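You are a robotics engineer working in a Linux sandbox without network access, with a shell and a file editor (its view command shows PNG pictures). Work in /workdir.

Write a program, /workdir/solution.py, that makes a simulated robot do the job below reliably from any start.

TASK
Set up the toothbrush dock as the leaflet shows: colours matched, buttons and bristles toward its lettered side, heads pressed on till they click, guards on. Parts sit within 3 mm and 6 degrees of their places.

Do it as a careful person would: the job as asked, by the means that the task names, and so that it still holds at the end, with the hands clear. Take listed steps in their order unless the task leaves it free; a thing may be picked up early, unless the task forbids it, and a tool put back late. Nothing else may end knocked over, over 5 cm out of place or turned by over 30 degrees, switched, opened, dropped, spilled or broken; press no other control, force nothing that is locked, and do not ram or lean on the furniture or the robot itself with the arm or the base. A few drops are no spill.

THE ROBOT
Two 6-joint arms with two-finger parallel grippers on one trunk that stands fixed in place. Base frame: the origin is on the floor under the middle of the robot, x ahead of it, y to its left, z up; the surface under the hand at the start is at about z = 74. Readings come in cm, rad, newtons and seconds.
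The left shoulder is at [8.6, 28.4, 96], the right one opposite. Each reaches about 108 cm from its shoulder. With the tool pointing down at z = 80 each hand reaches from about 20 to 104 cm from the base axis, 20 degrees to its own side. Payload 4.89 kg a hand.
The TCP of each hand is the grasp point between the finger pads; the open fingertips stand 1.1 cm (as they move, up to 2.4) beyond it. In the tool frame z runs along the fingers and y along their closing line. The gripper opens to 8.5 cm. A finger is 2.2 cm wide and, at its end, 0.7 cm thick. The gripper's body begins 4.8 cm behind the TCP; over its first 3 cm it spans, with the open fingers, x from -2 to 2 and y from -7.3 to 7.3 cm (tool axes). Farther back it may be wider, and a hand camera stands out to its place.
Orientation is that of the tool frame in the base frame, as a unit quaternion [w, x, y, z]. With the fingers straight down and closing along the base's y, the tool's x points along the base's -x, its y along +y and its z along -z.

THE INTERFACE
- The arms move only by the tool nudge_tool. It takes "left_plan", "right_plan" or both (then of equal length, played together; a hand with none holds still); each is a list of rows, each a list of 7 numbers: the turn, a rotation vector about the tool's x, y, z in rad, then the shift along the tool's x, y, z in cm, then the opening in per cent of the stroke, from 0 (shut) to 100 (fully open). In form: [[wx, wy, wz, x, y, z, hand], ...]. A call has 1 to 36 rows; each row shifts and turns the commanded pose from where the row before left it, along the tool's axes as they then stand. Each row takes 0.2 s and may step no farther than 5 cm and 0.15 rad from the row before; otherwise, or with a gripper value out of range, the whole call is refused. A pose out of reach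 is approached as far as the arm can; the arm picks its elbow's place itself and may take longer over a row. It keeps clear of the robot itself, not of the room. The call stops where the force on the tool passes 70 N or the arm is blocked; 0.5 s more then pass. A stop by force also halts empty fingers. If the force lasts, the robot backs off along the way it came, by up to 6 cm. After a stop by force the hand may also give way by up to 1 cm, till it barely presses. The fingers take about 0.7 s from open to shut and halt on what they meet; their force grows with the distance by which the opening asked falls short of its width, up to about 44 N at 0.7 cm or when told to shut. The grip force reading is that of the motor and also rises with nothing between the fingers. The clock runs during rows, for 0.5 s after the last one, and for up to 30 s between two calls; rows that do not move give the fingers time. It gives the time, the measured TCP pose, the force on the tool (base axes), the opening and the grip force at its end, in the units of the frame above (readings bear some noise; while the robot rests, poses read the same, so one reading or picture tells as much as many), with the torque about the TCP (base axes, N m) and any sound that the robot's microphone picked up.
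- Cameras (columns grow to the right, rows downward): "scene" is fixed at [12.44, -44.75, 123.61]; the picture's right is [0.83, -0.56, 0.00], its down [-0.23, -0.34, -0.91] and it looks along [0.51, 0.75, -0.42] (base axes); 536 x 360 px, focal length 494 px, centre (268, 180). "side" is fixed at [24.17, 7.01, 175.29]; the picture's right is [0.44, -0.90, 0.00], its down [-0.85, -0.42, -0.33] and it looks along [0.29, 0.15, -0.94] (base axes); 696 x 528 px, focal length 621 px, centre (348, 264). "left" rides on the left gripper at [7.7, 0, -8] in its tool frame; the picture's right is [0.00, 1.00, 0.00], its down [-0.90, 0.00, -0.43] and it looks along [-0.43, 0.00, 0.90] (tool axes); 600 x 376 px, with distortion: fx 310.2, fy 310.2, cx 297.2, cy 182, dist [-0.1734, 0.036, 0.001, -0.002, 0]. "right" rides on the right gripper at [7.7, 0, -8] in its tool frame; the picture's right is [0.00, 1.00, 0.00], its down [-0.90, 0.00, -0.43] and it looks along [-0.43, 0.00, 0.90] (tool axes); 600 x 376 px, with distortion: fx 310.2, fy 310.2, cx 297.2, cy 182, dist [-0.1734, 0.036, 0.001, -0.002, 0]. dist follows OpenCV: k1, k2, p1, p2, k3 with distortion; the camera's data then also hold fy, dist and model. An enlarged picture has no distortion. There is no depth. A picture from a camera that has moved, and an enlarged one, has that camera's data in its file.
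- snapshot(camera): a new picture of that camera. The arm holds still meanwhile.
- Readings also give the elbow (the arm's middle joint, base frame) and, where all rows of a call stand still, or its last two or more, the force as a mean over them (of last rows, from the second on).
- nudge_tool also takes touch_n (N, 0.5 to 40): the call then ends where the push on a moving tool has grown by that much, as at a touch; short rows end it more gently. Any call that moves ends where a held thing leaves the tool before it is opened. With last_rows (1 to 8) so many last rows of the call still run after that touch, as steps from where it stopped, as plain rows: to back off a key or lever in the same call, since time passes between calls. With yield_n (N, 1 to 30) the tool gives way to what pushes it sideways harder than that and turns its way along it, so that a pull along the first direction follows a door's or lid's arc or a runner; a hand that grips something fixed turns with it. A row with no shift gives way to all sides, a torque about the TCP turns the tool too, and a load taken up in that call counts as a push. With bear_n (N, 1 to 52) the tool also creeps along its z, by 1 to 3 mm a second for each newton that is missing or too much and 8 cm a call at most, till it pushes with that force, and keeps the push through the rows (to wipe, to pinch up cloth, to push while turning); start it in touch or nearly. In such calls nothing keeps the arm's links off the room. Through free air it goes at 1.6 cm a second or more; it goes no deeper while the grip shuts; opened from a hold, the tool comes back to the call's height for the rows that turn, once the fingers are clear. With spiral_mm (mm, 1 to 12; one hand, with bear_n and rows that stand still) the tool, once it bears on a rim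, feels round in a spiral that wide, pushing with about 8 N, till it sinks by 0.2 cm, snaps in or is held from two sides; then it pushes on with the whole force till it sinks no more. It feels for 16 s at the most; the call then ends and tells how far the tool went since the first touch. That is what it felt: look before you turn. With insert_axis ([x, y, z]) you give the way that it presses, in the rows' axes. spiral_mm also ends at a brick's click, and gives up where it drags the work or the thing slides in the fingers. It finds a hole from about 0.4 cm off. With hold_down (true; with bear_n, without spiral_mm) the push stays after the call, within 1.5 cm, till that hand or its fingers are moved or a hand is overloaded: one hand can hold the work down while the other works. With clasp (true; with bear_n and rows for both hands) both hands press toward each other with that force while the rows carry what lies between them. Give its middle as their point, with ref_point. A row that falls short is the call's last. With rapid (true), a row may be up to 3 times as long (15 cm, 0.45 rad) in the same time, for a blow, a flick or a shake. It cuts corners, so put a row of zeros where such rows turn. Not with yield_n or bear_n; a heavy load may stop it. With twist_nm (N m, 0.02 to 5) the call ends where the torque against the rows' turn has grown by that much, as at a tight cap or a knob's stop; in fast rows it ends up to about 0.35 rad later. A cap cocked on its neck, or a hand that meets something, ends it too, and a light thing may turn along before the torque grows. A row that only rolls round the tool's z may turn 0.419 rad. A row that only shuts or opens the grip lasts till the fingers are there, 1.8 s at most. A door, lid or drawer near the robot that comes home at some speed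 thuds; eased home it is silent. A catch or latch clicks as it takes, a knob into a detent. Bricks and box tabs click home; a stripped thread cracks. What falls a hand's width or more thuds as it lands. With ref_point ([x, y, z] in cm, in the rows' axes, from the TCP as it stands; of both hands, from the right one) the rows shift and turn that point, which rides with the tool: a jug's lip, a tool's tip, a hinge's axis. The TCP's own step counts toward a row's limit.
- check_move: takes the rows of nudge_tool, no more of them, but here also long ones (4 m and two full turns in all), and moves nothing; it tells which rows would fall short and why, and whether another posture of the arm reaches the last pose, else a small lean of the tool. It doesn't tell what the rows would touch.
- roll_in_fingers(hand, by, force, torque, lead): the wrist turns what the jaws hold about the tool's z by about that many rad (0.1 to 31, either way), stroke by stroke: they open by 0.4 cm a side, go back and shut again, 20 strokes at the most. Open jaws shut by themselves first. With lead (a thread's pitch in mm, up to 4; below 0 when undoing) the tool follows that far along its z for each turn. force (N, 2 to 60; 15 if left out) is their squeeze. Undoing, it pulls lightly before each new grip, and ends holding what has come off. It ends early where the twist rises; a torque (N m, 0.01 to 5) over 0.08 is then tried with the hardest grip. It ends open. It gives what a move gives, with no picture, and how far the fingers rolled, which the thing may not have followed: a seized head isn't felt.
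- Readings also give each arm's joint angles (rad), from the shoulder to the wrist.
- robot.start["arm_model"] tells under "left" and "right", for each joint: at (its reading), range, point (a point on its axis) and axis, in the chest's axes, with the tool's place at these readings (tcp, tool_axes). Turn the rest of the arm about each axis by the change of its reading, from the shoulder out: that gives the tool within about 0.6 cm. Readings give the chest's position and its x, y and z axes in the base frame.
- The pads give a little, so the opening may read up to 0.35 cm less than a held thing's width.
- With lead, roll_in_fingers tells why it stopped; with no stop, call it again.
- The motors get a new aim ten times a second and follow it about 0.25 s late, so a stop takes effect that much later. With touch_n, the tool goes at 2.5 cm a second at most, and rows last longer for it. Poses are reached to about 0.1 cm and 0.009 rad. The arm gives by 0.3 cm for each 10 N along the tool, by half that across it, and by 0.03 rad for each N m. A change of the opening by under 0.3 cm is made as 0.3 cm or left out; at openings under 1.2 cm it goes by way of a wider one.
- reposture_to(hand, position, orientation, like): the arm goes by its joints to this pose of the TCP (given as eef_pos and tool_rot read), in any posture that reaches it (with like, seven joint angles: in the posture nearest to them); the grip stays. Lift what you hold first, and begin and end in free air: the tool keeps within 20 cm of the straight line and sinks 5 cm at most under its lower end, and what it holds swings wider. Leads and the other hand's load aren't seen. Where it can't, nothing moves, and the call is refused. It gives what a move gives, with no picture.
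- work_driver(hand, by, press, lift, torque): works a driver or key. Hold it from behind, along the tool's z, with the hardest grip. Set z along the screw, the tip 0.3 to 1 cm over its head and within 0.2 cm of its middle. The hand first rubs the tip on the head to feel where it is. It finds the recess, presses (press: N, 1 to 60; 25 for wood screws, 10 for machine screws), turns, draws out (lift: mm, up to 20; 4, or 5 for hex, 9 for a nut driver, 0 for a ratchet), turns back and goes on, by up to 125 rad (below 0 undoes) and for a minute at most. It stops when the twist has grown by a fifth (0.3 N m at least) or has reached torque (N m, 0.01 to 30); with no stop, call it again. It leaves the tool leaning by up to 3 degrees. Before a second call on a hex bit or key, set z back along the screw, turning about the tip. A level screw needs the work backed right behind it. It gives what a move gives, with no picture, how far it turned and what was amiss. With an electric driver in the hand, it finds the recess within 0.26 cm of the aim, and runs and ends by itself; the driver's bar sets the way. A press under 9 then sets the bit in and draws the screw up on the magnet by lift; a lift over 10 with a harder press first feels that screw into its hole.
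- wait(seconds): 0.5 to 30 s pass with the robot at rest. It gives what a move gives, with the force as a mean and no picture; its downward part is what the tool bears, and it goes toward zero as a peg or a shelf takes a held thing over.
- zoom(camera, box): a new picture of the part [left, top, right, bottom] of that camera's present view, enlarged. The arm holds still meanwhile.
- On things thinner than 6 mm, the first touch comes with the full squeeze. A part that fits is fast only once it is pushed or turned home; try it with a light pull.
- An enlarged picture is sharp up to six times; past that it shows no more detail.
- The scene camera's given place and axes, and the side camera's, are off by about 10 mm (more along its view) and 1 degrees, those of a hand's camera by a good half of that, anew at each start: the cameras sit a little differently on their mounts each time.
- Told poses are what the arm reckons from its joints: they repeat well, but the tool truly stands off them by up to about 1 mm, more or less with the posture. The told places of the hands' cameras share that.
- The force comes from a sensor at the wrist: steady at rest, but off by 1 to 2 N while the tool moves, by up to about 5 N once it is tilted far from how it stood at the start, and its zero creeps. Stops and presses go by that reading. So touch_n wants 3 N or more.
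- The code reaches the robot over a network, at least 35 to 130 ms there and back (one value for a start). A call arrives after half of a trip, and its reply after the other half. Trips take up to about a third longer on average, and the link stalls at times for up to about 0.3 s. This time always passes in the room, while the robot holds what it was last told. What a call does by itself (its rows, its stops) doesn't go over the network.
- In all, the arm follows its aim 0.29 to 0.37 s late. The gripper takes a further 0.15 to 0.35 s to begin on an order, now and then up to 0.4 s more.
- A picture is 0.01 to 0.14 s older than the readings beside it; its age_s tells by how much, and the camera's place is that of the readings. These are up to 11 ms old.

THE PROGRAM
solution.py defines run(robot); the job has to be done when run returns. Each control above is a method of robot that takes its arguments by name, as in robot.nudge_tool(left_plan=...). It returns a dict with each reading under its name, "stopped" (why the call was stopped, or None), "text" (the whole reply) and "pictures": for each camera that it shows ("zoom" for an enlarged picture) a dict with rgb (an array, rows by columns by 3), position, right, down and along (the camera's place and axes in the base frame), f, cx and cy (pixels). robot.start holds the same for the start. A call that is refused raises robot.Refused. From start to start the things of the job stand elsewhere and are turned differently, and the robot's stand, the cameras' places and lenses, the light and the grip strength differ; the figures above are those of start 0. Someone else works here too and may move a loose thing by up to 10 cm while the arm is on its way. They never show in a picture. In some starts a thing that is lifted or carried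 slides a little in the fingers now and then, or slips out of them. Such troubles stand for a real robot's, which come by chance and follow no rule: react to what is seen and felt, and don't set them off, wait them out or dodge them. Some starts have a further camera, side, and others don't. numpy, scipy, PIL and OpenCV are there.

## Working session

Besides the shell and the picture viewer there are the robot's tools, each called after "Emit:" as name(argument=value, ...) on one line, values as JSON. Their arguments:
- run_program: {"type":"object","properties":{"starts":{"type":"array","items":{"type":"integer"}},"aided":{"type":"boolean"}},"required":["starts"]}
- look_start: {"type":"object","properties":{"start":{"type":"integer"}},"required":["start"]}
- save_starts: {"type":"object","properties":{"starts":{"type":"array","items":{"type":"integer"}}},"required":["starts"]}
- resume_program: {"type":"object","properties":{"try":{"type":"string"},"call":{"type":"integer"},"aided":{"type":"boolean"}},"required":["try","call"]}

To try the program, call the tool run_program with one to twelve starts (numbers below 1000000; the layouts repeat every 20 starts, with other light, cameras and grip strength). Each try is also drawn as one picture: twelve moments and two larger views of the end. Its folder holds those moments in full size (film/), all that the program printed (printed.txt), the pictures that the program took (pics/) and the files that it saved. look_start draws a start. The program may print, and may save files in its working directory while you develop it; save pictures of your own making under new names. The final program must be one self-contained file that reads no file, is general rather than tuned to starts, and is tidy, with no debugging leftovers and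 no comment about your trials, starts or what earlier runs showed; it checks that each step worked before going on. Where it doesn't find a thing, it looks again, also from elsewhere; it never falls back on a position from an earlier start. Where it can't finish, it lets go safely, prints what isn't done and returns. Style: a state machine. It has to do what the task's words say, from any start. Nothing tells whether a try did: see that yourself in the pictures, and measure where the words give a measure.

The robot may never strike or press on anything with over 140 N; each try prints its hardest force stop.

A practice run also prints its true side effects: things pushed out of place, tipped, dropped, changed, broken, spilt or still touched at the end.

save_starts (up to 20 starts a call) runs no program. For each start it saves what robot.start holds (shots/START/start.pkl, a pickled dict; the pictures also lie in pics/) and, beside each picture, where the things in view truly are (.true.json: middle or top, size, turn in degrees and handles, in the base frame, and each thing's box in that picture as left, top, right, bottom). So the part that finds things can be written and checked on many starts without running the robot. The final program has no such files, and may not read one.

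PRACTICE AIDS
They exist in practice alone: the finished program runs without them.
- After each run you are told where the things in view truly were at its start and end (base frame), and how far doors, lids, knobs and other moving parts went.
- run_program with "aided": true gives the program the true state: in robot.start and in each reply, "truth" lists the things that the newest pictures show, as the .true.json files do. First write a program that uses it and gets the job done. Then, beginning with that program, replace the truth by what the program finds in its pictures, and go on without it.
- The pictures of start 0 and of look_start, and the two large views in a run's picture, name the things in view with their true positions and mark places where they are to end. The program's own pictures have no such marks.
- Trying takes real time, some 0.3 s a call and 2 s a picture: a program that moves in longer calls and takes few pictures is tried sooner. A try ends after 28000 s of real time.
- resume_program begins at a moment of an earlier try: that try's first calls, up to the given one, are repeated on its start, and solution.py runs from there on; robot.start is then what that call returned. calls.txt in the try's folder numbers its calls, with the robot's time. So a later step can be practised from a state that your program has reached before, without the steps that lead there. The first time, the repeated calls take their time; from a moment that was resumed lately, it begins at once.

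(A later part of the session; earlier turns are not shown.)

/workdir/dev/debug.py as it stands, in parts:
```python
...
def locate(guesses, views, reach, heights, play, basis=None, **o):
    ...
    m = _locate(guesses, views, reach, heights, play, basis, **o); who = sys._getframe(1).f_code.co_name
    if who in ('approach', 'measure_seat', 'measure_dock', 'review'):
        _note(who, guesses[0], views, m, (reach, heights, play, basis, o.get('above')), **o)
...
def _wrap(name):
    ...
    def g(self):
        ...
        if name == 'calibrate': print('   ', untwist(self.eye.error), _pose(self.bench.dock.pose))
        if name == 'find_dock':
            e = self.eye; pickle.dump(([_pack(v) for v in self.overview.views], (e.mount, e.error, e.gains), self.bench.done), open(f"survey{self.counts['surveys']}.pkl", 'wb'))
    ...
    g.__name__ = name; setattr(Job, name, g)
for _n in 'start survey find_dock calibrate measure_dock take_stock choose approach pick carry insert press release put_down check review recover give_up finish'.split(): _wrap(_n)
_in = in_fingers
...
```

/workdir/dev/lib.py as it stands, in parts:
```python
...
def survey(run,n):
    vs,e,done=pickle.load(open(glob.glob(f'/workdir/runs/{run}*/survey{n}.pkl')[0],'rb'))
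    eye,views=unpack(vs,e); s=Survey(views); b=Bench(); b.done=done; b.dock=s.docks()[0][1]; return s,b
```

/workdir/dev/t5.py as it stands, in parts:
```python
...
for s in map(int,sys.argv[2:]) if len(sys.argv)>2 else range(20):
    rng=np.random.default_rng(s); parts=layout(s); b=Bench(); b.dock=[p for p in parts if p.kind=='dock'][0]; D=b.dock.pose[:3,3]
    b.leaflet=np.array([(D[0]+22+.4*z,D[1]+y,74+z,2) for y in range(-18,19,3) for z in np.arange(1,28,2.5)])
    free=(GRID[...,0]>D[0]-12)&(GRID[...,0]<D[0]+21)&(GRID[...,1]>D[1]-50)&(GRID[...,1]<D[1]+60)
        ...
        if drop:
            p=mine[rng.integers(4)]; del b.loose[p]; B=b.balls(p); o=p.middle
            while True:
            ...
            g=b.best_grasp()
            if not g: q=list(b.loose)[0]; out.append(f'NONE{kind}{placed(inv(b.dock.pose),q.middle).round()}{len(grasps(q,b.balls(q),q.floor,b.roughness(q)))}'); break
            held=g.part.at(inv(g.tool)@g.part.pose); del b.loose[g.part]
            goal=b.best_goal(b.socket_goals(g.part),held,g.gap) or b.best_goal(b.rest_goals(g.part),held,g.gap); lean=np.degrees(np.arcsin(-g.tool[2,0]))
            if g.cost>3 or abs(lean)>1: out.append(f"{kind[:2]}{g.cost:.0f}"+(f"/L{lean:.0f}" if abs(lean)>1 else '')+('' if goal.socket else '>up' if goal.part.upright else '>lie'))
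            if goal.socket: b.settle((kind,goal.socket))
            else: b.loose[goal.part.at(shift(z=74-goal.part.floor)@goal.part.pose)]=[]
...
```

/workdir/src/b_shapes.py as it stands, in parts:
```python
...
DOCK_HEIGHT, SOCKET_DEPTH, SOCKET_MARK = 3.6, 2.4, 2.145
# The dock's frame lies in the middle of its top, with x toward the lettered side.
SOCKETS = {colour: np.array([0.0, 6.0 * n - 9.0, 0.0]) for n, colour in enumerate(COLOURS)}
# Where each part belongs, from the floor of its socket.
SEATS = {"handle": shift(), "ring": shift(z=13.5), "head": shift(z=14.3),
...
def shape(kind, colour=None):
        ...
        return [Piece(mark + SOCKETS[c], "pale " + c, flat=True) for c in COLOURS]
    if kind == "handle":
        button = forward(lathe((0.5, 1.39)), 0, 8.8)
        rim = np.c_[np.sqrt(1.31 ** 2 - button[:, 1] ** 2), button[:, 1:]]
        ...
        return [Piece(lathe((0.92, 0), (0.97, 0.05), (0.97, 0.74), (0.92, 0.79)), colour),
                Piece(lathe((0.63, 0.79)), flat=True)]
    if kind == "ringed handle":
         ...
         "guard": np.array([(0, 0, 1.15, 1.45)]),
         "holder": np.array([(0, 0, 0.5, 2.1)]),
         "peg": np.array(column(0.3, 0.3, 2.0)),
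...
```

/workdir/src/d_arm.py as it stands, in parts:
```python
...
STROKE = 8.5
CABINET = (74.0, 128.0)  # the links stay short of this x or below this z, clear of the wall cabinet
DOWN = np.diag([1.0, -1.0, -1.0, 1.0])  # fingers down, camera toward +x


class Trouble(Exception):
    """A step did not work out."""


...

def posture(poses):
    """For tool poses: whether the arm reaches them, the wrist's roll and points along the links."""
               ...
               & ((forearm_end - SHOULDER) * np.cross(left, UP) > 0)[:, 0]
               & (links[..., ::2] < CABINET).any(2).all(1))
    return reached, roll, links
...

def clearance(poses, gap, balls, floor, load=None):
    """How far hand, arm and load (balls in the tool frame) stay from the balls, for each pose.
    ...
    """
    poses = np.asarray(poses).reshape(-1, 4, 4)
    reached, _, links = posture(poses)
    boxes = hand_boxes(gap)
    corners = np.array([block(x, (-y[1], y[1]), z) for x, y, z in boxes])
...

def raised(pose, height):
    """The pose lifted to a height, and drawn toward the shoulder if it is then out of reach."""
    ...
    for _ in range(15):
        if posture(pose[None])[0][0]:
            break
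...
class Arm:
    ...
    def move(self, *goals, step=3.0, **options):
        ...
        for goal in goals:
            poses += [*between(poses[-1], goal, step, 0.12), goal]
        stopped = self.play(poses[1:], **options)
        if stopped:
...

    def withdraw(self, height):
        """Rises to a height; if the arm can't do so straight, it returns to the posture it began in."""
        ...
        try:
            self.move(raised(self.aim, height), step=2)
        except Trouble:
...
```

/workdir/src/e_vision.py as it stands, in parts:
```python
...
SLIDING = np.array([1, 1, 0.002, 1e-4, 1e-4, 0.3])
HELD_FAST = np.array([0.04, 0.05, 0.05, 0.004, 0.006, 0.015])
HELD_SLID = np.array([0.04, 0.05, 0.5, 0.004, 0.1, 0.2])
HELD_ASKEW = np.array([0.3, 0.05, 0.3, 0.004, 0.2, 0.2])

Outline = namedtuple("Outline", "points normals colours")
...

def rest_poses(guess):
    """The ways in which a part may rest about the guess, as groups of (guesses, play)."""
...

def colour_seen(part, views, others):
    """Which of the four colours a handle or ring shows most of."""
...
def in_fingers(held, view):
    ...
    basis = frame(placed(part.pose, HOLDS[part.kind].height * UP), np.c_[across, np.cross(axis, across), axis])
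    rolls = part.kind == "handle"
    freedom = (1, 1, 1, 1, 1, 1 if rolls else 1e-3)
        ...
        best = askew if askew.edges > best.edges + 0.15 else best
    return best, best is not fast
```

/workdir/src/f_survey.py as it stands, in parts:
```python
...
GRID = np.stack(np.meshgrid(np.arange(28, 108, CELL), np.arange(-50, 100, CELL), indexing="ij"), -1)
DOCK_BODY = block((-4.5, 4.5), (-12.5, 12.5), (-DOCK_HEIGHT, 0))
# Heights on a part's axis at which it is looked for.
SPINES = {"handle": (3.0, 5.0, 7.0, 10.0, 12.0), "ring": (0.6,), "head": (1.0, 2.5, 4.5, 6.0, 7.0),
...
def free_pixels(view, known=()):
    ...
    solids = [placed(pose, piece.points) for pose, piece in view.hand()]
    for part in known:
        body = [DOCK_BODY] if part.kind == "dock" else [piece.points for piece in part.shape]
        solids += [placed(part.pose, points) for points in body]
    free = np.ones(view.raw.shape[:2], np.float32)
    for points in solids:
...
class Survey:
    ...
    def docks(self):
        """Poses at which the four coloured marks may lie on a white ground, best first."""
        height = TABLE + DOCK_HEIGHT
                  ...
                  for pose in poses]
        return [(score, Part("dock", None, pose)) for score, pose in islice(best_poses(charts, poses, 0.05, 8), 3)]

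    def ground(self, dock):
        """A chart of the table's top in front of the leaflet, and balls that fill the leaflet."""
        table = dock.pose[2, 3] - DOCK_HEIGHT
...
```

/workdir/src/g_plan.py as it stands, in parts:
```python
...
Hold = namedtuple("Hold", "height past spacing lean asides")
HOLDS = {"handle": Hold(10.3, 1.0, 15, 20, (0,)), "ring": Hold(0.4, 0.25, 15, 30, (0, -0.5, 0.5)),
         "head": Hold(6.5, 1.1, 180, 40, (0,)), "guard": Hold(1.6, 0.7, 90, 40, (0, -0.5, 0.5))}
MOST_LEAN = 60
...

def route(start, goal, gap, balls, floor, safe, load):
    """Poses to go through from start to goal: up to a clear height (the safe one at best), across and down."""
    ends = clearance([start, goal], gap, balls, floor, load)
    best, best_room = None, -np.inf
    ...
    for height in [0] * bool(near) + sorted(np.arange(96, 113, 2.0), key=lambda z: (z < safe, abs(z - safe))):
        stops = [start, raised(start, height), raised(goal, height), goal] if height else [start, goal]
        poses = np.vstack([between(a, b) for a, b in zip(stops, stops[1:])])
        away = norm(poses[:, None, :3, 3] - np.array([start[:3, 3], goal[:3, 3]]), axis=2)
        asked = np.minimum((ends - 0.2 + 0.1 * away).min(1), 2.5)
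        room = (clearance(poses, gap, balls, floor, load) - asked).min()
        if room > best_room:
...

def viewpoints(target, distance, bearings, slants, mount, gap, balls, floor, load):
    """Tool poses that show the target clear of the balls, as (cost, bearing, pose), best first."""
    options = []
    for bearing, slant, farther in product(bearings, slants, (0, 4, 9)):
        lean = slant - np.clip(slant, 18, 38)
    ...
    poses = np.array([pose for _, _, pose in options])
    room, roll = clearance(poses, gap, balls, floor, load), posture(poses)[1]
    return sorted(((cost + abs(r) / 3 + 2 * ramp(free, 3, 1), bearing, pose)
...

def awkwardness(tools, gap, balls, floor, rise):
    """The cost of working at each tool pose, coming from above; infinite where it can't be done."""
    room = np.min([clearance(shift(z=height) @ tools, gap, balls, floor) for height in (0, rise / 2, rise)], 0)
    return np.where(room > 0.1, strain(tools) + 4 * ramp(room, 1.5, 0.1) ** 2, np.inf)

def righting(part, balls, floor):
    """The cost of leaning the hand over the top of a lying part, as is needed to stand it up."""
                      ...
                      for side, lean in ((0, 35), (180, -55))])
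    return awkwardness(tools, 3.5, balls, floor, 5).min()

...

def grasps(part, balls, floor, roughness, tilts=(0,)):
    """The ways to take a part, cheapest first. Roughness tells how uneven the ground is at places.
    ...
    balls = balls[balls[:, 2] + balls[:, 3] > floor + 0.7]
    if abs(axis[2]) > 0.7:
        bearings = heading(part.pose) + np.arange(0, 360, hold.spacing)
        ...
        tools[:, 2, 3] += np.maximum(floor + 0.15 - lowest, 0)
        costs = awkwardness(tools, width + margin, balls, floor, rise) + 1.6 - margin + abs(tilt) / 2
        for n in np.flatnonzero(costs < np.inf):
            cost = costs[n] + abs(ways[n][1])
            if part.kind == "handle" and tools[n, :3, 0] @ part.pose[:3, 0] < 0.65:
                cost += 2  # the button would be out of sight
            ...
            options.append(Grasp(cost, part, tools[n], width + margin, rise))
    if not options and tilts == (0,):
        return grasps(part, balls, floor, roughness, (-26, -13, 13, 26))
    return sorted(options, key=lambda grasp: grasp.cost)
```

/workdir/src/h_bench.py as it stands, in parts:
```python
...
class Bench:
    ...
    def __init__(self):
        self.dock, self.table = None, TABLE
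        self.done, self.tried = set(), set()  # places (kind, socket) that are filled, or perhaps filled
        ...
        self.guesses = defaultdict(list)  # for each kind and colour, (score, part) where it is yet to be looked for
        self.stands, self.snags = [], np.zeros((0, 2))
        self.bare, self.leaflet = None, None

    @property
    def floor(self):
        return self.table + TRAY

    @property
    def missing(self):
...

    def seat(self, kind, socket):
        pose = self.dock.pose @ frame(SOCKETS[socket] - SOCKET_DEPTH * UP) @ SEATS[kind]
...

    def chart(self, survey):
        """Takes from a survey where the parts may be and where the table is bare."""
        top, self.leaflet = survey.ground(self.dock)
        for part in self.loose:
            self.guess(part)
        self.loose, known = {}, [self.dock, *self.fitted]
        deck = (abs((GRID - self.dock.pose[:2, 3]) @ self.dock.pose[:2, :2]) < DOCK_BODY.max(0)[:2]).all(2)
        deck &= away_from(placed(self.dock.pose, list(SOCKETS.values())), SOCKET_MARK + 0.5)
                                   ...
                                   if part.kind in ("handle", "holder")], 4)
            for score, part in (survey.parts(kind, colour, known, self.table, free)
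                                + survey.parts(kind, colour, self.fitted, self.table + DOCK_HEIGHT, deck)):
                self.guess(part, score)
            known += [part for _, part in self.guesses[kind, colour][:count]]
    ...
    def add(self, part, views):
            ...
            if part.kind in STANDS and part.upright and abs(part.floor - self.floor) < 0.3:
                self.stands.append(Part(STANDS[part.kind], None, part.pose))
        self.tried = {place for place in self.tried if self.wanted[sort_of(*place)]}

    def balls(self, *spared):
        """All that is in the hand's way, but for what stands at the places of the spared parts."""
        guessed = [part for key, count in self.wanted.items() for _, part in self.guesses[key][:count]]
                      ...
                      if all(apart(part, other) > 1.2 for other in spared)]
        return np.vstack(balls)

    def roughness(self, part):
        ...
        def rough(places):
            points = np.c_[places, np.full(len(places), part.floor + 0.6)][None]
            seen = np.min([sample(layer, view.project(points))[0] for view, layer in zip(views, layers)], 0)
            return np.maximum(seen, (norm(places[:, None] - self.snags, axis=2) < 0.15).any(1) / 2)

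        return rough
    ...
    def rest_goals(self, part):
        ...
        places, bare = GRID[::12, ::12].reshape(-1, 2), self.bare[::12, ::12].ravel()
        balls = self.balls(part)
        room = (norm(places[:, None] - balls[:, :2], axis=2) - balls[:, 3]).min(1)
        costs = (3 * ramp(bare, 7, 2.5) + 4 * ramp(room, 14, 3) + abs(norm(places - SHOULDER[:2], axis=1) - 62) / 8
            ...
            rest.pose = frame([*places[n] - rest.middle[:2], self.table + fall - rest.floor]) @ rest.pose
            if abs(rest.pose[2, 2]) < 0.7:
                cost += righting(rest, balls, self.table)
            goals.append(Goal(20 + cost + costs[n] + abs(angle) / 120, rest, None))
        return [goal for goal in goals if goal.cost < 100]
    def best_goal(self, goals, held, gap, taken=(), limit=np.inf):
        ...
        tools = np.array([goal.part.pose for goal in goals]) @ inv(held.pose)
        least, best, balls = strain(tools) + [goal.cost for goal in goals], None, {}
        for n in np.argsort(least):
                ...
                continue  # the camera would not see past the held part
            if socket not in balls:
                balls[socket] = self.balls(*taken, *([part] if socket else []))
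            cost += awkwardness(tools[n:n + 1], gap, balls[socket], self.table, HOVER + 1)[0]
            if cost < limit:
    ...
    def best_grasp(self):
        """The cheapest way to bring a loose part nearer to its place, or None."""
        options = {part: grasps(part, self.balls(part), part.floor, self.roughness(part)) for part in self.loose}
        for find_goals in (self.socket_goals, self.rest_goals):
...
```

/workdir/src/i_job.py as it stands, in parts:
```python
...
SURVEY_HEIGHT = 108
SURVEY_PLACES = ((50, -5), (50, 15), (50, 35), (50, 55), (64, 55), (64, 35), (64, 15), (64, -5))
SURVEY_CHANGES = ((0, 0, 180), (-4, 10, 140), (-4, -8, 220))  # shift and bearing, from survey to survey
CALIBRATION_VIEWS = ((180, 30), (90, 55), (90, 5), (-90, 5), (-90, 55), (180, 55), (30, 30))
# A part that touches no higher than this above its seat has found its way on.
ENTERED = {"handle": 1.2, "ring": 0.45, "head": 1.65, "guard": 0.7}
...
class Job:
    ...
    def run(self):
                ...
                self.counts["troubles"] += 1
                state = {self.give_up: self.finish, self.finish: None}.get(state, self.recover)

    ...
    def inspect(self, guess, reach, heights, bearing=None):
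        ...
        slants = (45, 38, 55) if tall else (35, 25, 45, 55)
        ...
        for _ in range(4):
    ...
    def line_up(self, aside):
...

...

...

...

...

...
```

View /workdir/m.png

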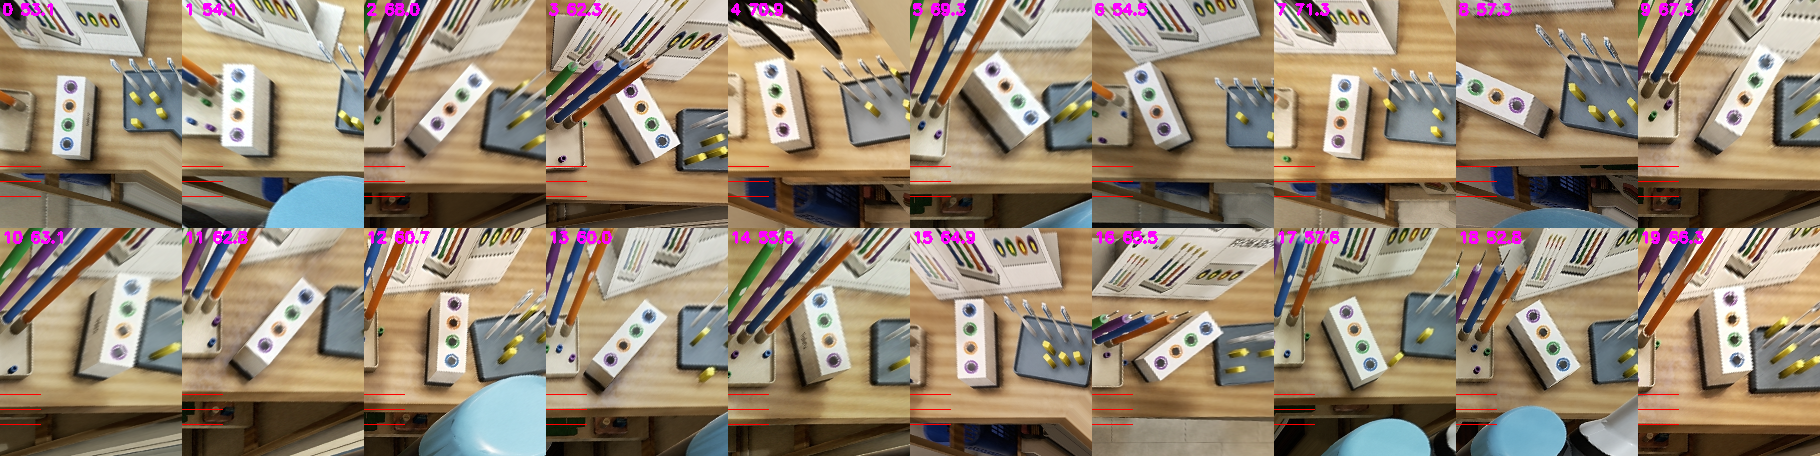

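```bash
cd /workdir && grep -h "recognise.*handle" runs/018_start17/printed.txt | head -4 | cut -c1-90; grep -h "   gap" runs/018_start{4,13,17}/printed.txt | awk '{print $2}' | tr '\n' ' '; cat > dev/t14.py <<'E'
exec(open('/workdir/dev/lib.py').read())
import re
H=[np.array(list(map(float,re.search(r'\[(.*?)\]',l).group(1).split()))) for l in open('runs/018_start17/printed.txt') if 'recognise' in l and 'handle' in l][:4]
ims=[]
for n in (54,55,79,49):
    d=fit('018_start17',n)
    for v in d['views'][:1]:
        im=np.clip(v.raw*v.eye.gains*230,0,255).astype('u1').copy()
        for h in H:
            for r,z in ((1.9,0),(1.9,2.0),(1.55,2.0)):
                for u in v.project(lathe((r,z),count=60)+h): cv2.circle(im,(int(u[0]),int(u[1])),1,(255,0,0),-1)
        ims.append(im)
cv2.imwrite('m.png',np.vstack([np.hstack(ims[:2]),np.hstack(ims[2:])])[:,:,::-1])
E
python3 dev/t14.py
```

```text
   #1 recognise blue handle [67.59 44.63 74.65] y-179.3 t0.0 d[-0.24 -0.12  0.27] e0.81 ev
   #2 recognise green handle [67.62 55.8  74.68] y-179.8 t0.0 d[0.79 0.55 0.29] e0.74 ev25
   #3 recognise orange handle [67.55 39.   74.66] y-179.5 t0.0 d[0.22 0.25 0.27] e0.76 ev2
   #4 recognise purple handle [67.61 50.19 74.65] y-179.8 t0.0 d[-0.47 -0.31  0.26] e0.77 
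2.68 2.68 2.68 2.68 1.96 1.96 1.96 1.96 1.2 1.2 1.2 1.2 1.77 1.77 2.03 2.03 2.69 2.69 2.69 2.69 1.96 1.96 1.89 1.91 1.2 1.2 1.2 1.2 1.77 1.77 2.07 2.07 1.77 1.77 2.05 2.69 2.69 2.69 2.69 1.97 1.92 1.87 1.25 
```

View /workdir/m.png

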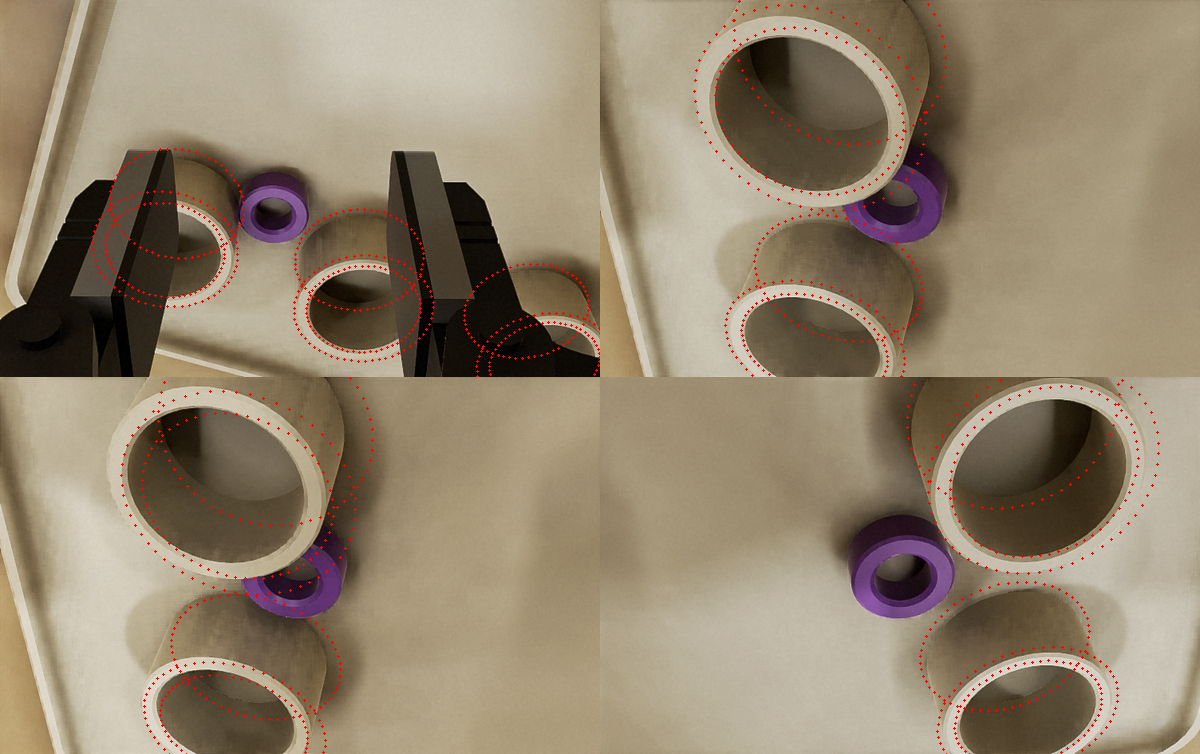

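```bash
cd /workdir && rm -rf src_v2 && cp -r src src_v2 && cat > /tmp/e1.py <<'E'
exec(open('/workdir/dev/ed.py').read())
# ---- shapes
B='src/b_shapes.py'
sub(B,'''# The dock's frame lies in the middle of its top, with x toward the lettered side.
''','''# The dock's frame lies in the middle of its top, with x toward the lettered side.
DOCK_SIZE = ((-4.5, 4.5), (-12.5, 12.5), (-DOCK_HEIGHT, 0))
''')
sub(B,'''    if kind == "handle":
        button''','''    if kind == "dock body":
        return [Piece(block(*DOCK_SIZE))]
    if kind in STANDS.values():
        radius = 1.8 if kind == "holder" else 0.2
        return [Piece(lathe((radius, 0), (radius, 2.0), count=16))]
    if kind == "handle":
        button''')
sub(B,'''                Piece(lathe((0.63, 0.79)), flat=True)]''','''                Piece(lathe((0.63, 0.79)), flat=True), Piece(lathe((0.63, 0)), flat=True)]''')
sub(B,'''"holder": np.array([(0, 0, 0.5, 2.1)]),''','''"holder": np.array([(0, 0, 0.4, 1.8)] + [(*point, 0.55) for point in lathe((1.3, 1.6), count=12)]),''')
# ---- arm
D='src/d_arm.py'
sub(D,'''CABINET = (74.0, 128.0)  # the links stay short of this x or below this z, clear of the wall cabinet
DOWN = np.diag([1.0, -1.0, -1.0, 1.0])  # fingers down, camera toward +x
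''','''DOWN = np.diag([1.0, -1.0, -1.0, 1.0])  # fingers down, camera toward +x
# What is in the arm's way: balls (x, y, z, radius), the floor's height, and the x beyond which the
# links have to stay low, under the wall cabinet.
Space = namedtuple("Space", "balls floor cabinet")
UNDER_CABINET = 128.0
''')
sub(D,'''def posture(poses):''','''def posture(poses, cabinet=np.inf):''')
sub(D,'''(links[..., ::2] < CABINET)''','''(links[..., ::2] < (cabinet, UNDER_CABINET))''')
sub(D,'''def clearance(poses, gap, balls, floor, load=None):''','''def clearance(poses, gap, space, load=None):''')
sub(D,'''    poses = np.asarray(poses).reshape(-1, 4, 4)
    reached, _, links = posture(poses)
''','''    poses, (balls, floor, cabinet) = np.asarray(poses).reshape(-1, 4, 4), space
    reached, _, links = posture(poses, cabinet)
''')
sub(D,'def raised(pose, height):','def raised(pose, height, cabinet):')
sub(D,'if posture(pose[None])[0][0]:','if posture(pose[None], cabinet)[0][0]:')
sub(D,'''    def withdraw(self, height):''','''    def withdraw(self, height, cabinet):''')
sub(D,'self.move(raised(self.aim, height), step=2)','self.move(raised(self.aim, height, cabinet), step=2)')
sub(D,'''            poses += [*between(poses[-1], goal, step, 0.12), goal]
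        stopped = self.play(poses[1:], **options)''','''            poses += [*between(poses[-1], goal, step, 0.12), goal, goal]
        stopped = self.play(poses[1:-1], **options)''')
# ---- plan
G='src/g_plan.py'
sub(G,'''"ring": Hold(0.4, 0.25, 15, 30, (0, -0.5, 0.5)),
         "head": Hold(6.5, 1.1, 180, 40, (0,)), "guard": Hold(1.6, 0.7, 90, 40, (0, -0.5, 0.5))}''',
'''"ring": Hold(0.4, 0.25, 15, 20, (0, -0.45, 0.45, -0.8, 0.8)),
         "head": Hold(6.5, 1.1, 180, 40, (0,)), "guard": Hold(1.6, 0.7, 90, 40, (0, -0.45, 0.45, -0.9, 0.9))}''')
sub(G,'def route(start, goal, gap, balls, floor, safe, load):','def route(start, goal, gap, space, safe, load):')
sub(G,'ends = clearance([start, goal], gap, balls, floor, load)','ends = clearance([start, goal], gap, space, load)')
sub(G,'''        stops = [start, raised(start, height), raised(goal, height), goal] if height else [start, goal]
''','''        stops = [start, *[raised(end, height, space.cabinet) for end in (start, goal) if height], goal]
''')
sub(G,'room = (clearance(poses, gap, balls, floor, load) - asked).min()','room = (clearance(poses, gap, space, load) - asked).min()')
sub(G,'def viewpoints(target, distance, bearings, slants, mount, gap, balls, floor, load):','def viewpoints(target, distance, bearings, slants, mount, gap, space, load):')
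sub(G,'''    options = []
    for bearing, slant, farther''','''    options, balls = [], space.balls
    for bearing, slant, farther''')
sub(G,'room, roll = clearance(poses, gap, balls, floor, load), posture(poses)[1]','room, roll = clearance(poses, gap, space, load), posture(poses)[1]')
sub(G,'def awkwardness(tools, gap, balls, floor, rise):','def awkwardness(tools, gap, space, rise):')
sub(G,'clearance(shift(z=height) @ tools, gap, balls, floor)','clearance(shift(z=height) @ tools, gap, space)')
sub(G,'def righting(part, balls, floor):','def righting(part, space):')
sub(G,'awkwardness(tools, 3.5, balls, floor, 5)','awkwardness(tools, 3.5, space, 5)')
cut(G,'def grasps(','    if abs(axis[2]) > 0.7:','''def grasps(part, space, roughness, failed, tilts=(0,)):
    """The ways to take a part, cheapest first.

    Roughness tells how uneven the ground is at places; tool poses like the failed ones cost more. The
    hand leans about its closing line; only where it does not fit otherwise is that line tilted too.
    """
    hold, axis, points, floor = HOLDS[part.kind], part.pose[:3, 2], part.points, part.floor
    space = space._replace(balls=space.balls[space.balls[:, 2:].sum(1) > floor + 0.7], floor=floor)
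''')
sub(G,'awkwardness(tools, width + margin, balls, floor, rise)','awkwardness(tools, width + margin, space, rise)')
sub(G,'''            cost = costs[n] + abs(ways[n][1])
''','''            cost = costs[n] + 2.5 * ways[n][1] ** 2
            cost += sum(6 * ramp(abs(tool[:3, 1] @ tools[n, :3, 1]), 0.7, 1) * ramp(norm((tool - tools[n])[:3, 3]), 3, 0)
                        for tool in failed)
''')
sub(G,'''    if not options and tilts == (0,):
        return grasps(part, balls, floor, roughness, (-26, -13, 13, 26))''','''    if not options and tilts == (0,) and part.kind != "ring":
        return grasps(part, space, roughness, failed, (-26, -13, 13, 26))''')
# ---- survey
F='src/f_survey.py'
sub(F,'''DOCK_BODY = block((-4.5, 4.5), (-12.5, 12.5), (-DOCK_HEIGHT, 0))
''','')
sub(F,'''    for part in known:
        body = [DOCK_BODY] if part.kind == "dock" else [piece.points for piece in part.shape]
        solids += [placed(part.pose, points) for points in body]
''','''    solids += [placed(part.pose, piece.points) for part in known for piece in part.shape]
''')
sub(F,'''        return [(score, Part("dock", None, pose)) for score, pose in islice(best_poses(charts, poses, 0.05, 8), 3)]''',
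'''        return [Part("dock", None, pose) for _, pose in islice(best_poses(charts, poses, 0.05, 8), 2)]''')
sub(F,'''    def ground(self, dock):
''','''    def ground(self, dock):
''')
sub(F,'''        """Poses at which the four''','''        """Docks at the places where the four''')
# ---- bench
H='src/h_bench.py'
sub(H,'self.dock, self.table = None, TABLE','self.dock, self.table, self.cabinet = None, TABLE, 74.0')
sub(H,'''        self.stands, self.snags = [], np.zeros((0, 2))
''','''        self.stands, self.failed = [], []  # holders and pegs; tool poses at which a grasp went wrong
''')
sub(H,'''    def seat(self, kind, socket):''','''    @property
    def dock_body(self):
        return Part("dock body", None, self.dock.pose)

    def seat(self, kind, socket):''')
sub(H,'top, self.leaflet = survey.ground(self.dock)','top, self.leaflet = survey.ground(self.dock_body)')
sub(H,'self.loose, known = {}, [self.dock, *self.fitted]','self.loose, known = {}, [self.dock_body, *self.fitted]')
sub(H,'< DOCK_BODY.max(0)[:2]).all(2)','< np.max(DOCK_SIZE, 1)[:2]).all(2)')
sub(H,'''            for score, part in (survey.parts(kind, colour, known, self.table, free)
                                + survey.parts(kind, colour, self.fitted, self.table + DOCK_HEIGHT, deck)):
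''','''            found = survey.parts(kind, colour, known, self.table, free)
            if kind not in STANDS:
                found += survey.parts(kind, colour, self.fitted, self.table + DOCK_HEIGHT, deck)
            for score, part in found:
''')
sub(H,'''                self.stands.append(Part(STANDS[part.kind], None, part.pose))
''','''                stand = Part(STANDS[part.kind], None, frame(part.pose[:3, 3]))
                self.stands = [other for other in self.stands if apart(stand, other) > 2] + [stand]
''')
sub(H,'''    def balls(self, *spared):
        """All that is in the hand's way, but for what stands at the places of the spared parts."""''','''    def neighbours(self, part):
        """The known things that may hide a part."""
        things = [*self.fitted, *self.loose]
        return [self.dock_body] + [other for other in things + self.stands if apart(part, other) < 20
                                   and (other.kind != part.kind or apart(part, other) > 1.2)]

    def space(self, *spared):
        """All that is in the hand's way, but for what stands at the places of the spared parts."""''')
sub(H,'''        return np.vstack(balls)
''','''        return Space(np.vstack(balls), self.table, self.cabinet)
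''')
sub(H,'''            seen = np.min([sample(layer, view.project(points))[0] for view, layer in zip(views, layers)], 0)
            return np.maximum(seen, (norm(places[:, None] - self.snags, axis=2) < 0.15).any(1) / 2)
''','''            return np.min([sample(layer, view.project(points))[0] for view, layer in zip(views, layers)], 0)
''')
sub(H,'''        balls = self.balls(part)
        room = (norm(places[:, None] - balls[:, :2], axis=2) - balls[:, 3]).min(1)''','''        space = self.space(part)
        room = (norm(places[:, None] - space.balls[:, :2], axis=2) - space.balls[:, 3]).min(1)''')
sub(H,'''            if abs(rest.pose[2, 2]) < 0.7:
                cost += righting(rest, balls, self.table)
            goals.append(Goal(20 + cost + costs[n] + abs(angle) / 120, rest, None))''','''            later = righting(rest, space) if abs(rest.pose[2, 2]) < 0.7 else 0
            goals.append(Goal(20 + cost + later + costs[n] + abs(angle) / 120, rest, None))''')
sub(H,'least, best, balls = strain','least, best, spaces = strain')
sub(H,'''            if socket not in balls:
                balls[socket] = self.balls(*taken, *([part] if socket else []))
            cost += awkwardness(tools[n:n + 1], gap, balls[socket], self.table, HOVER + 1)[0]''','''            if socket not in spaces:
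                spaces[socket] = self.space(*taken, *([part] if socket else []))
            cost += awkwardness(tools[n:n + 1], gap, spaces[socket], HOVER + 1)[0]''')
sub(H,'grasps(part, self.balls(part), part.floor, self.roughness(part))','grasps(part, self.space(part), self.roughness(part), self.failed)')
E
python3 /tmp/e1.py && grep -n "balls\|snags\|DOCK_BODY" src/i_job.py
```

```text
54:        return balls_of(self.held.kind, self.held.pose) if self.held else None
61:        stops, room = route(tool, goal, self.arm.gap, bench.balls(*spared), bench.table, safe, self.load)
70:                             self.arm.gap, self.bench.balls(), self.bench.floor, self.load)
283:            self.bench.snags = np.vstack([self.bench.snags, footprint(tool, width, gap)])
```

```bash
cd /workdir && cat > /tmp/e2.py <<'E'
exec(open('/workdir/dev/ed.py').read())
V='src/e_vision.py'
sub(V,'''HELD_FAST = np.array([0.04, 0.05, 0.05, 0.004, 0.006, 0.015])
HELD_SLID = np.array([0.04, 0.05, 0.5, 0.004, 0.1, 0.2])
HELD_ASKEW = np.array([0.3, 0.05, 0.3, 0.004, 0.2, 0.2])
''','''HELD_FAST = np.array([0.04, 0.05, 0.05, 0.004, 0.006, 1e-4])
HELD_SLID = np.array([0.04, 0.05, 0.5, 0.004, 0.1, 1e-4])
HELD_ASKEW = np.array([0.3, 0.05, 0.3, 0.004, 0.2, 1e-4])
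''')
cut(V,'def rest_poses(','def colour_seen(','''def spun(part):
    return [part.at(part.pose @ turn("z", angle)) for angle in range(0, 360, 15)]


def rest_poses(guess):
    """The ways in which a part may rest about the guess, as (guesses, play, how unlikely it is)."""
    def resting(attitude, turns):
        parts = [guess.at(turn("z", angle) @ attitude) for angle in turns]
        return [part.at(frame([*(guess.middle - part.middle)[:2], guess.floor - part.floor]) @ part.pose)
                for part in parts]

    if guess.kind == "ring":
        return [(resting(np.eye(4), [0]), LOOSE * (1, 1, 1, 0.15, 0.15, 1e-3), 0),
                (resting(turn("y", 90), range(0, 180, 15)), LOOSE, 5)]
    if guess.kind == "guard":
        return [(resting(attitude, range(0, span, 15)), LEVEL, doubt) for attitude, span, doubt in
                ((np.eye(4), 180, 0), (turn("x", 180), 180, 17), (turn("x", 90), 360, 0), (turn("y", 90), 360, 0))]
    if guess.upright:
        leaning = [part for tilt in (5, 10) for angle in range(0, 360, 45)
                   for part in resting(turn("y", tilt) @ turn("z", -angle), [angle])]
        return [(spun(guess.at(frame(guess.pose[:3, 3]))), LEVEL, 0), (leaning, LOOSE, 12)]
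    attitude = frame(rotation=guess.pose[:3, :3])
    return [([part for roll in range(0, 360, 90) for part in resting(attitude @ turn("z", roll), end + np.r_[-8:9:4])],
             LOOSE, 0) for end in (0, 180)]


def recognise(guess, views, reach, heights, others):
    """The best match for a part that rests about the guess, in whatever way."""
    sight = dict(others=others, above=guess.floor + 2.5 if guess.kind == "handle" and guess.upright else -np.inf)
    matches = []
    for guesses, play, doubt in rest_poses(guess):
        match = locate(guesses, views, reach, heights, play, **sight)
        if guess.kind in STANDS:
            match = max(match, locate(spun(match.part), views, 0.16, (-0.1, 0, 0.1), play, **sight), key=evidence)
        matches.append((match.evidence - doubt * len(views), match))
    return max(matches, key=lambda entry: entry[0])[1]


''')
cut(V,'''    rolls = part.kind == "handle"''','''    return best, best is not fast''','''
    def pitched(angles):
        return [part.at(basis @ turn("y", angle) @ inv(basis) @ part.pose) for angle in angles]

    fast = refine(part, [view], HELD_FAST, basis)
    slid = locate(pitched(range(-6, 7)), [view], 0, np.arange(-1.6, 0.9, 0.06), HELD_SLID, basis)
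    best = slid if slid.edges > fast.edges + 0.06 and slid.evidence > fast.evidence + 6 else fast
    if best.edges < 0.52:
        askew = locate(pitched(range(-32, 33, 4)), [view], 0.8, np.arange(-1.2, 1.3, 0.15), HELD_ASKEW, basis)
        best = askew if askew.edges > best.edges + 0.15 else best
''')
J='src/i_job.py'
sub(J,'''SURVEY_PLACES = ((50, -5), (50, 15), (50, 35), (50, 55), (64, 55), (64, 35), (64, 15), (64, -5))
SURVEY_CHANGES = ((0, 0, 180), (-4, 10, 140), (-4, -8, 220))''','''SURVEY_PLACES = ((47, -5), (47, 15), (47, 35), (47, 55), (63, 55), (63, 35), (63, 15), (63, -5))
SURVEY_CHANGES = ((0, 0, 180), (-3, 10, 140), (-3, -8, 220))''')
sub(J,'''                state = {self.give_up: self.finish, self.finish: None}.get(state, self.recover)''',
'''                endings = {self.give_up: self.let_down, self.let_down: self.finish, self.finish: None}
                state = endings.get(state, self.recover)''')
sub(J,'route(tool, goal, self.arm.gap, bench.balls(*spared), bench.table, safe, self.load)','route(tool, goal, self.arm.gap, bench.space(*spared), safe, self.load)')
sub(J,'self.arm.gap, self.bench.balls(), self.bench.floor, self.load)','self.arm.gap, self.bench.space(), self.load)')
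sub(J,'''        others = [part for part in [*self.bench.fitted, *self.bench.loose] if apart(part, guess) < 20]
        views = self.look_twice(points, distance, slants, bearing)
''','''        views, others = self.look_twice(points, distance, slants, bearing), self.bench.neighbours(guess)
''')
cut(J,'''            lower_end = self.held.at(np.eye(4)).points''','''            view = self.eye.picture(points, self.held)''','''            base = self.goal.part.pose[:3, 3] + [(0, 0, -1.5), (0, 0, 2.4)]
            points = np.vstack([around(placed(self.arm.pose, self.held.points), 0.8), around(base, 1.8)])
''')
cut(J,'    def set_down(self):','    def let_go(self):','''    def touch_down(self):
        """Lowers the held part till it touches. Gives how high above the table that seems to be."""
        def height():
            return self.held.at(self.arm.pose @ self.held.pose).floor - self.bench.table

        self.arm.lower(height() + 2.5)
        return height()

    def dock_at(self, guess):
        """The dock as two closer views show it about the guess, or None."""
        views = self.look_twice(placed(guess.pose, DOCK_TOP), 36, (25, 15, 35))
        level = shift(z=self.bench.table + DOCK_HEIGHT - guess.pose[2, 3]) @ guess.pose
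        guesses = [guess.at(level @ turn("z", angle)) for angle in range(-10, 11, 2)]
        for reach in (1.2, 3.5) if views else ():
            fitted = [part.at(guess.pose @ inv(self.bench.dock.pose) @ part.pose) for part in self.bench.fitted]
            match = locate(guesses, views, reach, (0,), SLIDING, others=fitted)
            if match.edges > 0.7:
                return match.part
        return None

''')
sub(J,'''# A part that touches no higher''','''DOCK_TOP = block((-5, 5), (-14, 14), (0, 0))
# A part that touches no higher''')
sub(J,'''        self.arm.withdraw(SURVEY_HEIGHT)
        views = []''','''        self.arm.withdraw(SURVEY_HEIGHT, self.bench.cabinet)
        views = []''')
cut(J,'''        if not self.calibrated:
            self.eye.balance(views)''','''    def take_stock(self):''','''        self.overview = Survey(views)
        return self.find_dock if self.calibrated else self.calibrate

    def calibrate(self):
        """Looks at the dock from all round, to learn its place and how the camera sits on the hand."""
        bench = self.bench
        self.eye.balance(self.overview.views)
        bench.dock = next(iter(self.overview.docks()), None)
        if not bench.dock:
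            raise Trouble("the dock is not in sight")
        bench.chart(self.overview)
        looks = [self.look_from(placed(bench.dock.pose, DOCK_TOP), 27, (bearing, bearing - 20, bearing + 20), (slant,))
                 for bearing, slant in CALIBRATION_VIEWS]
        views = [seen[0] for seen in looks if seen]
        bench.guesses.clear()
        if len(views) < 4 or self.eye.calibrate(bench.dock, views) > 0.05:
            self.eye.error = np.eye(4)
            raise Trouble("the views of the dock do not agree")
        self.calibrated = True
        bench.table, bench.cabinet = bench.dock.pose[2, 3] - DOCK_HEIGHT, bench.dock.pose[0, 3] + 21
        bench.chart(self.overview)
        return self.take_stock

    def find_dock(self):
        """Finds the dock where it was last seen, or else where the survey suggests."""
        dock = next(filter(None, map(self.dock_at, [self.bench.dock, *self.overview.docks()])), None)
        if not dock:
            raise Trouble("the dock is not found")
        self.bench.dock = dock
        self.bench.chart(self.overview)
        return self.carry if self.held else self.check

    def measure_dock(self):
        dock = self.dock_at(self.bench.dock)
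        if not dock:
            raise Trouble("the dock is not where it was")
        self.bench.dock = dock
        return self.check

''')
sub(J,'1.3, (-0.3, 0.3))','1.3, (-0.3, 0, 0.3))')
sub(J,'''        others = [other for other in [*self.bench.fitted, *self.bench.loose] if other is not part]
        match = locate([part], [view], 0.5, (0,), play, others=others, above=above)
        if not match.good:
''','''        match = locate([part], [view], 0.5, (0,), play, others=self.bench.neighbours(part), above=above)
        if not match.good:
            self.bench.failed.append(tool)
''')
cut(J,'''        width = np.ptp(part.points @ tool[:3, 1])''','''        self.arm.move(shift(z=3) @''','''        if self.arm.lower(rise, step=0.5) and self.arm.pose[2, 3] > tool[2, 3] + 0.3:
            self.bench.failed.append(tool)
            self.arm.move(shift(z=rise) @ self.arm.aim, step=1)
            return self.choose
        self.arm.grip(0)
        held = squared(part.at(inv(self.eye.picture().tool) @ part.pose))
        if abs(self.arm.gap - np.ptp(held.points[:, 1])) > 0.35:
            self.bench.failed.append(tool)
            self.arm.grip(gap)
            raise Trouble(f"the fingers did not close on the {part}")
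        self.held, self.goal = held, None
        del self.bench.loose[part]
''')
sub(J,'''self.arm.lower(self.arm.pose[2, 3] - seated + 0.7, touch''','''self.arm.lower(self.arm.pose[2, 3] - seated + 1.5, touch''')
cut(J,'''    def put_down(self):''','''    def check(self):''','''    def put_down(self):
        """Sets the part on the table, to be grasped anew; if something is in the way there, tries elsewhere."""
        start = self.arm.aim
        if self.touch_down() > 1.4 and self.counts["misses"] < 4:
            self.counts["misses"] = max(self.counts["misses"], 2) + 1
            self.bench.bare *= away_from([self.goal.part.middle], 6)
            self.arm.move(start, step=1)
            return self.carry
        part = self.let_go()
        self.bench.guess(part.at(shift(z=self.bench.table - part.floor) @ part.pose))
        return self.take_stock

''')
cut(J,'''    def recover(self):''','''    def finish(self):''','''    def recover(self):
        """Takes note of what the hand still holds, and begins again with a look round."""
        bench, self.arm.aim = self.bench, self.arm.pose
        if self.held:
            self.arm.grip(0)
        if self.held and self.arm.gap < 0.3:
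            doubtful = {place for place in bench.done if place[0] == self.held.kind != "head"}
            if self.goal and self.goal.socket:
                doubtful.add((self.held.kind, self.goal.socket))
            bench.doubt(doubtful)
            self.held = None
        if not self.held and self.arm.opening == 0:
            self.arm.grip(3)
        return self.survey if self.counts["troubles"] < MOST_TROUBLES else self.give_up

    def give_up(self):
        """Takes whatever the hand holds over a bare spot."""
        if self.held:
            bench, part = self.bench, self.held.at(self.arm.pose @ self.held.pose)
            self.arm.withdraw(SURVEY_HEIGHT, bench.cabinet)
            goal = bench.best_goal(bench.rest_goals(part), self.held, self.grasp.gap)
            if goal:
                self.go(shift(z=HOVER) @ goal.part.pose @ inv(self.held.pose), touch_n=8)
        return self.let_down

    def let_down(self):
        if self.held:
            self.touch_down()
            self.let_go()
        return self.finish

''')
sub(J,'self.arm.withdraw(SURVEY_HEIGHT + 4)','self.arm.withdraw(SURVEY_HEIGHT + 4, self.bench.cabinet)')
sub(J,'''            bench.tried = {place for place in self.faults if place[0] == "guard"}
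            bench.done -= bench.tried
''','''            bench.doubt({place for place in self.faults if place[0] == "guard"})
''')
sub('src/h_bench.py','''    def chart(self, survey):''','''    def doubt(self, places):
        self.tried |= places
        self.done -= places

    def chart(self, survey):''')
E
python3 /tmp/e2.py && ./build.sh && echo ok
```

```text
ok
```

```bash
cd /workdir && cat > /tmp/e3.py <<'E'
exec(open('/workdir/dev/ed.py').read())
J='src/i_job.py'
sub(J,'''        for reach in (1.2, 3.5) if views else ():
            fitted = [part.at(guess.pose @ inv(self.bench.dock.pose) @ part.pose) for part in self.bench.fitted]
''','''        fitted = [part.at(level @ inv(self.bench.dock.pose) @ part.pose) for part in self.bench.fitted]
        for reach in (1.2, 3.5) if views else ():
''')
D='dev/debug.py'
sub(D,"'measure_dock', 'review'","'dock_at', 'review'")
sub(D,"if name == 'find_dock':","if name == 'survey':")
sub(D,"give_up finish'","give_up let_down finish'")
sub('dev/lib.py',"b.dock=s.docks()[0][1]","b.dock=s.docks()[0]")
T='dev/t5.py'
sub(T,"B=b.balls(p)","B=b.space(p).balls")
sub(T,"grasps(q,b.balls(q),q.floor,b.roughness(q))","grasps(q,b.space(q),b.roughness(q),[])")
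sub(T,"D=b.dock.pose[:3,3]\n","D=b.dock.pose[:3,3]; b.cabinet=D[0]+21; at=shift(63,-5,108)@turn('z',180)@DOWN\n")
sub(T,"            held=g.part.at(inv(g.tool)@g.part.pose); del b.loose[g.part]\n","""            safe=74+(25 if kind in ('head','guard') else 18.5); up=shift(z=g.rise)@g.tool
            st,room=route(shift(55,15,106)@turn('z',180)@DOWN,up,g.gap,b.space(g.part),safe+2.4,None)
            if room<0: out.append(f'[to{room:.1f}]')
            held=g.part.at(inv(g.tool)@g.part.pose); del b.loose[g.part]
""")
sub(T,"            if goal.socket: b.settle","""            st,room=route(up,shift(z=HOVER)@goal.part.pose@inv(held.pose),g.gap-1.5,b.space(),safe+max(2.4,g.tool[2,3]-g.part.floor),balls_of(kind,held.pose))
            if room<0 or len(st)>1 and (norm(st[0][:2,3]-up[:2,3])>.1 or norm(st[1][:2,3]-st[2][:2,3])>.1): out.append(f'[{kind[:2]} carry{room:.1f} z{st[0][2,3]:.0f} in{norm(st[0][:2,3]-up[:2,3]):.0f},{norm(st[-2][:2,3]-st[-1][:2,3]):.0f}]')
            if goal.socket: b.settle""")
E
python3 /tmp/e3.py && ./build.sh dev/debug.py && (python3 dev/t5.py no 0 1 2 3 4 5 6 7 8 9 > /tmp/a.txt & python3 dev/t5.py no 10 11 12 13 14 15 16 17 18 19 > /tmp/b.txt; wait; cat /tmp/a.txt /tmp/b.txt)
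```

```text
0 ha2/L-5 gu2/L-5 gu2/L-5 26
1 ha2/L-5 [he carry0.2 z108 in4,0] 20
2 ha2/L-5 [he carry0.2 z108 in2,0] [he carry0.2 z108 in5,0] gu2/L-5 [gu carry0.2 z104 in1,0] 23
3 ha2/L5 gu1/L-5 27
4 ha1/L-5 [he carry0.2 z108 in3,0] [he carry0.2 z108 in7,0] [gu carry0.2 z104 in2,0] gu1/L5 [gu carry0.2 z104 in5,0] 24
5 [ha carry-0.1 z96 in0,0] ha2/L5 [he carry0.2 z108 in2,0] [he carry0.2 z108 in6,0] he3/L-10 [he carry0.2 z108 in6,0] he32/L30>up [he carry0.4 z108 in4,0] gu2/L-10 gu4/L10 [gu carry0.2 z104 in6,0] 25
6 [ha carry-0.2 z96 in0,0] ha1/L-5 27
7 ha2/L-5 [he carry0.2 z108 in3,0] [he carry0.2 z108 in5,0] he2/L5 [he carry0.2 z108 in6,0] he2/L10 [he carry0.2 z108 in6,0] [gu carry0.2 z104 in3,0] [gu carry0.2 z104 in1,0] gu3/L-5 26
8 [ha carry-0.5 z112 in0,0] ha1/L-5 [ha carry-0.4 z100 in0,0] [he carry0.2 z108 in1,0] [he carry0.2 z108 in4,0] gu1/L-5 gu1/L-5 26
9 ha2/L-5 [he carry0.2 z108 in3,0] [he carry0.2 z108 in6,0] 25
10 [ha carry-0.4 z96 in0,0] ha2/L-5 [he carry0.2 z108 in2,0] gu2/L-5 27
11 ha2/L-5 [he carry0.2 z108 in1,0] [he carry0.2 z108 in4,0] [he carry0.2 z108 in7,0] he3/L10 [he carry0.2 z108 in6,0] [gu carry0.2 z104 in4,0] [gu carry0.2 z104 in6,0] 21
12 ha2/L-5 [he carry0.2 z108 in3,0] gu1/L-5 25
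13 ha2/L-5 gu38/L-55>up 31
14 ha1/L-5 26
15 [ha carry-0.1 z96 in0,0] ha1/L-5 [he carry0.2 z108 in1,0] [he carry0.2 z108 in4,0] [he carry0.2 z108 in7,0] 25
16 [ha carry-0.2 z96 in0,0] ha2/L-5 [he carry0.2 z108 in4,0] 26
17 ha2/L-5 [he carry0.2 z108 in1,0] [he carry0.2 z108 in5,0] gu58/L-10>lie gu35/L35>up 32
18 ha2/L-5 [he carry0.2 z108 in5,0] 25
19 ha2/L-5 gu1/L-5 gu3/L-10 27
```

```bash
cd /workdir && sed 's/^            if room<0 or len(st)>1 and/            if room<0:\n                L=balls_of(kind,held.pose); G=st[-1]; P=np.vstack([[up]]+[between(a,c) for a,c in zip([up,shift(z=104.2-up[2,3])@up,shift(z=104.2-G[2,3])@G],[shift(z=104.2-up[2,3])@up,shift(z=104.2-G[2,3])@G,G])]); print(np.c_[P[:,:3,3],clearance(P,g.gap-1.5,b.space(),L),clearance(P,g.gap-1.5,b.space())][np.r_[0:8,-9:0]].round(1)); sys.exit()\n&/' dev/t5.py > /tmp/t5b.py; python3 /tmp/t5b.py no 8
```

```text
[[ 67.8  45.3  94.8  -3.2   0.8]
 [ 67.8  45.3  96.6  -3.8   2.5]
 [ 67.8  45.3  98.5  -3.2   4.3]
 [ 67.8  45.3 100.4  -2.7   6.1]
 [ 67.8  45.3 102.3  -1.8   8. ]
 [ 67.8  45.3 104.2   0.1   9.9]
 [ 67.1  43.4 104.2   0.6   9.8]
 [ 66.5  41.6 104.2   1.8  10.1]
 [ 54.3   7.9 104.2   8.4  12.7]
 [ 53.6   6.1 104.2  10.3  14. ]
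 [ 53.6   6.1 102.3   9.8  12.6]
 [ 53.6   6.1 100.5   9.4  11.5]
 [ 53.6   6.1  98.6   8.4  10.4]
 [ 53.6   6.1  96.7   6.5   9.6]
 [ 53.6   6.1  94.8   4.6   8.8]
 [ 53.6   6.1  93.    2.8   7.8]
 [ 53.6   6.1  91.1   0.9   7.2]]
```

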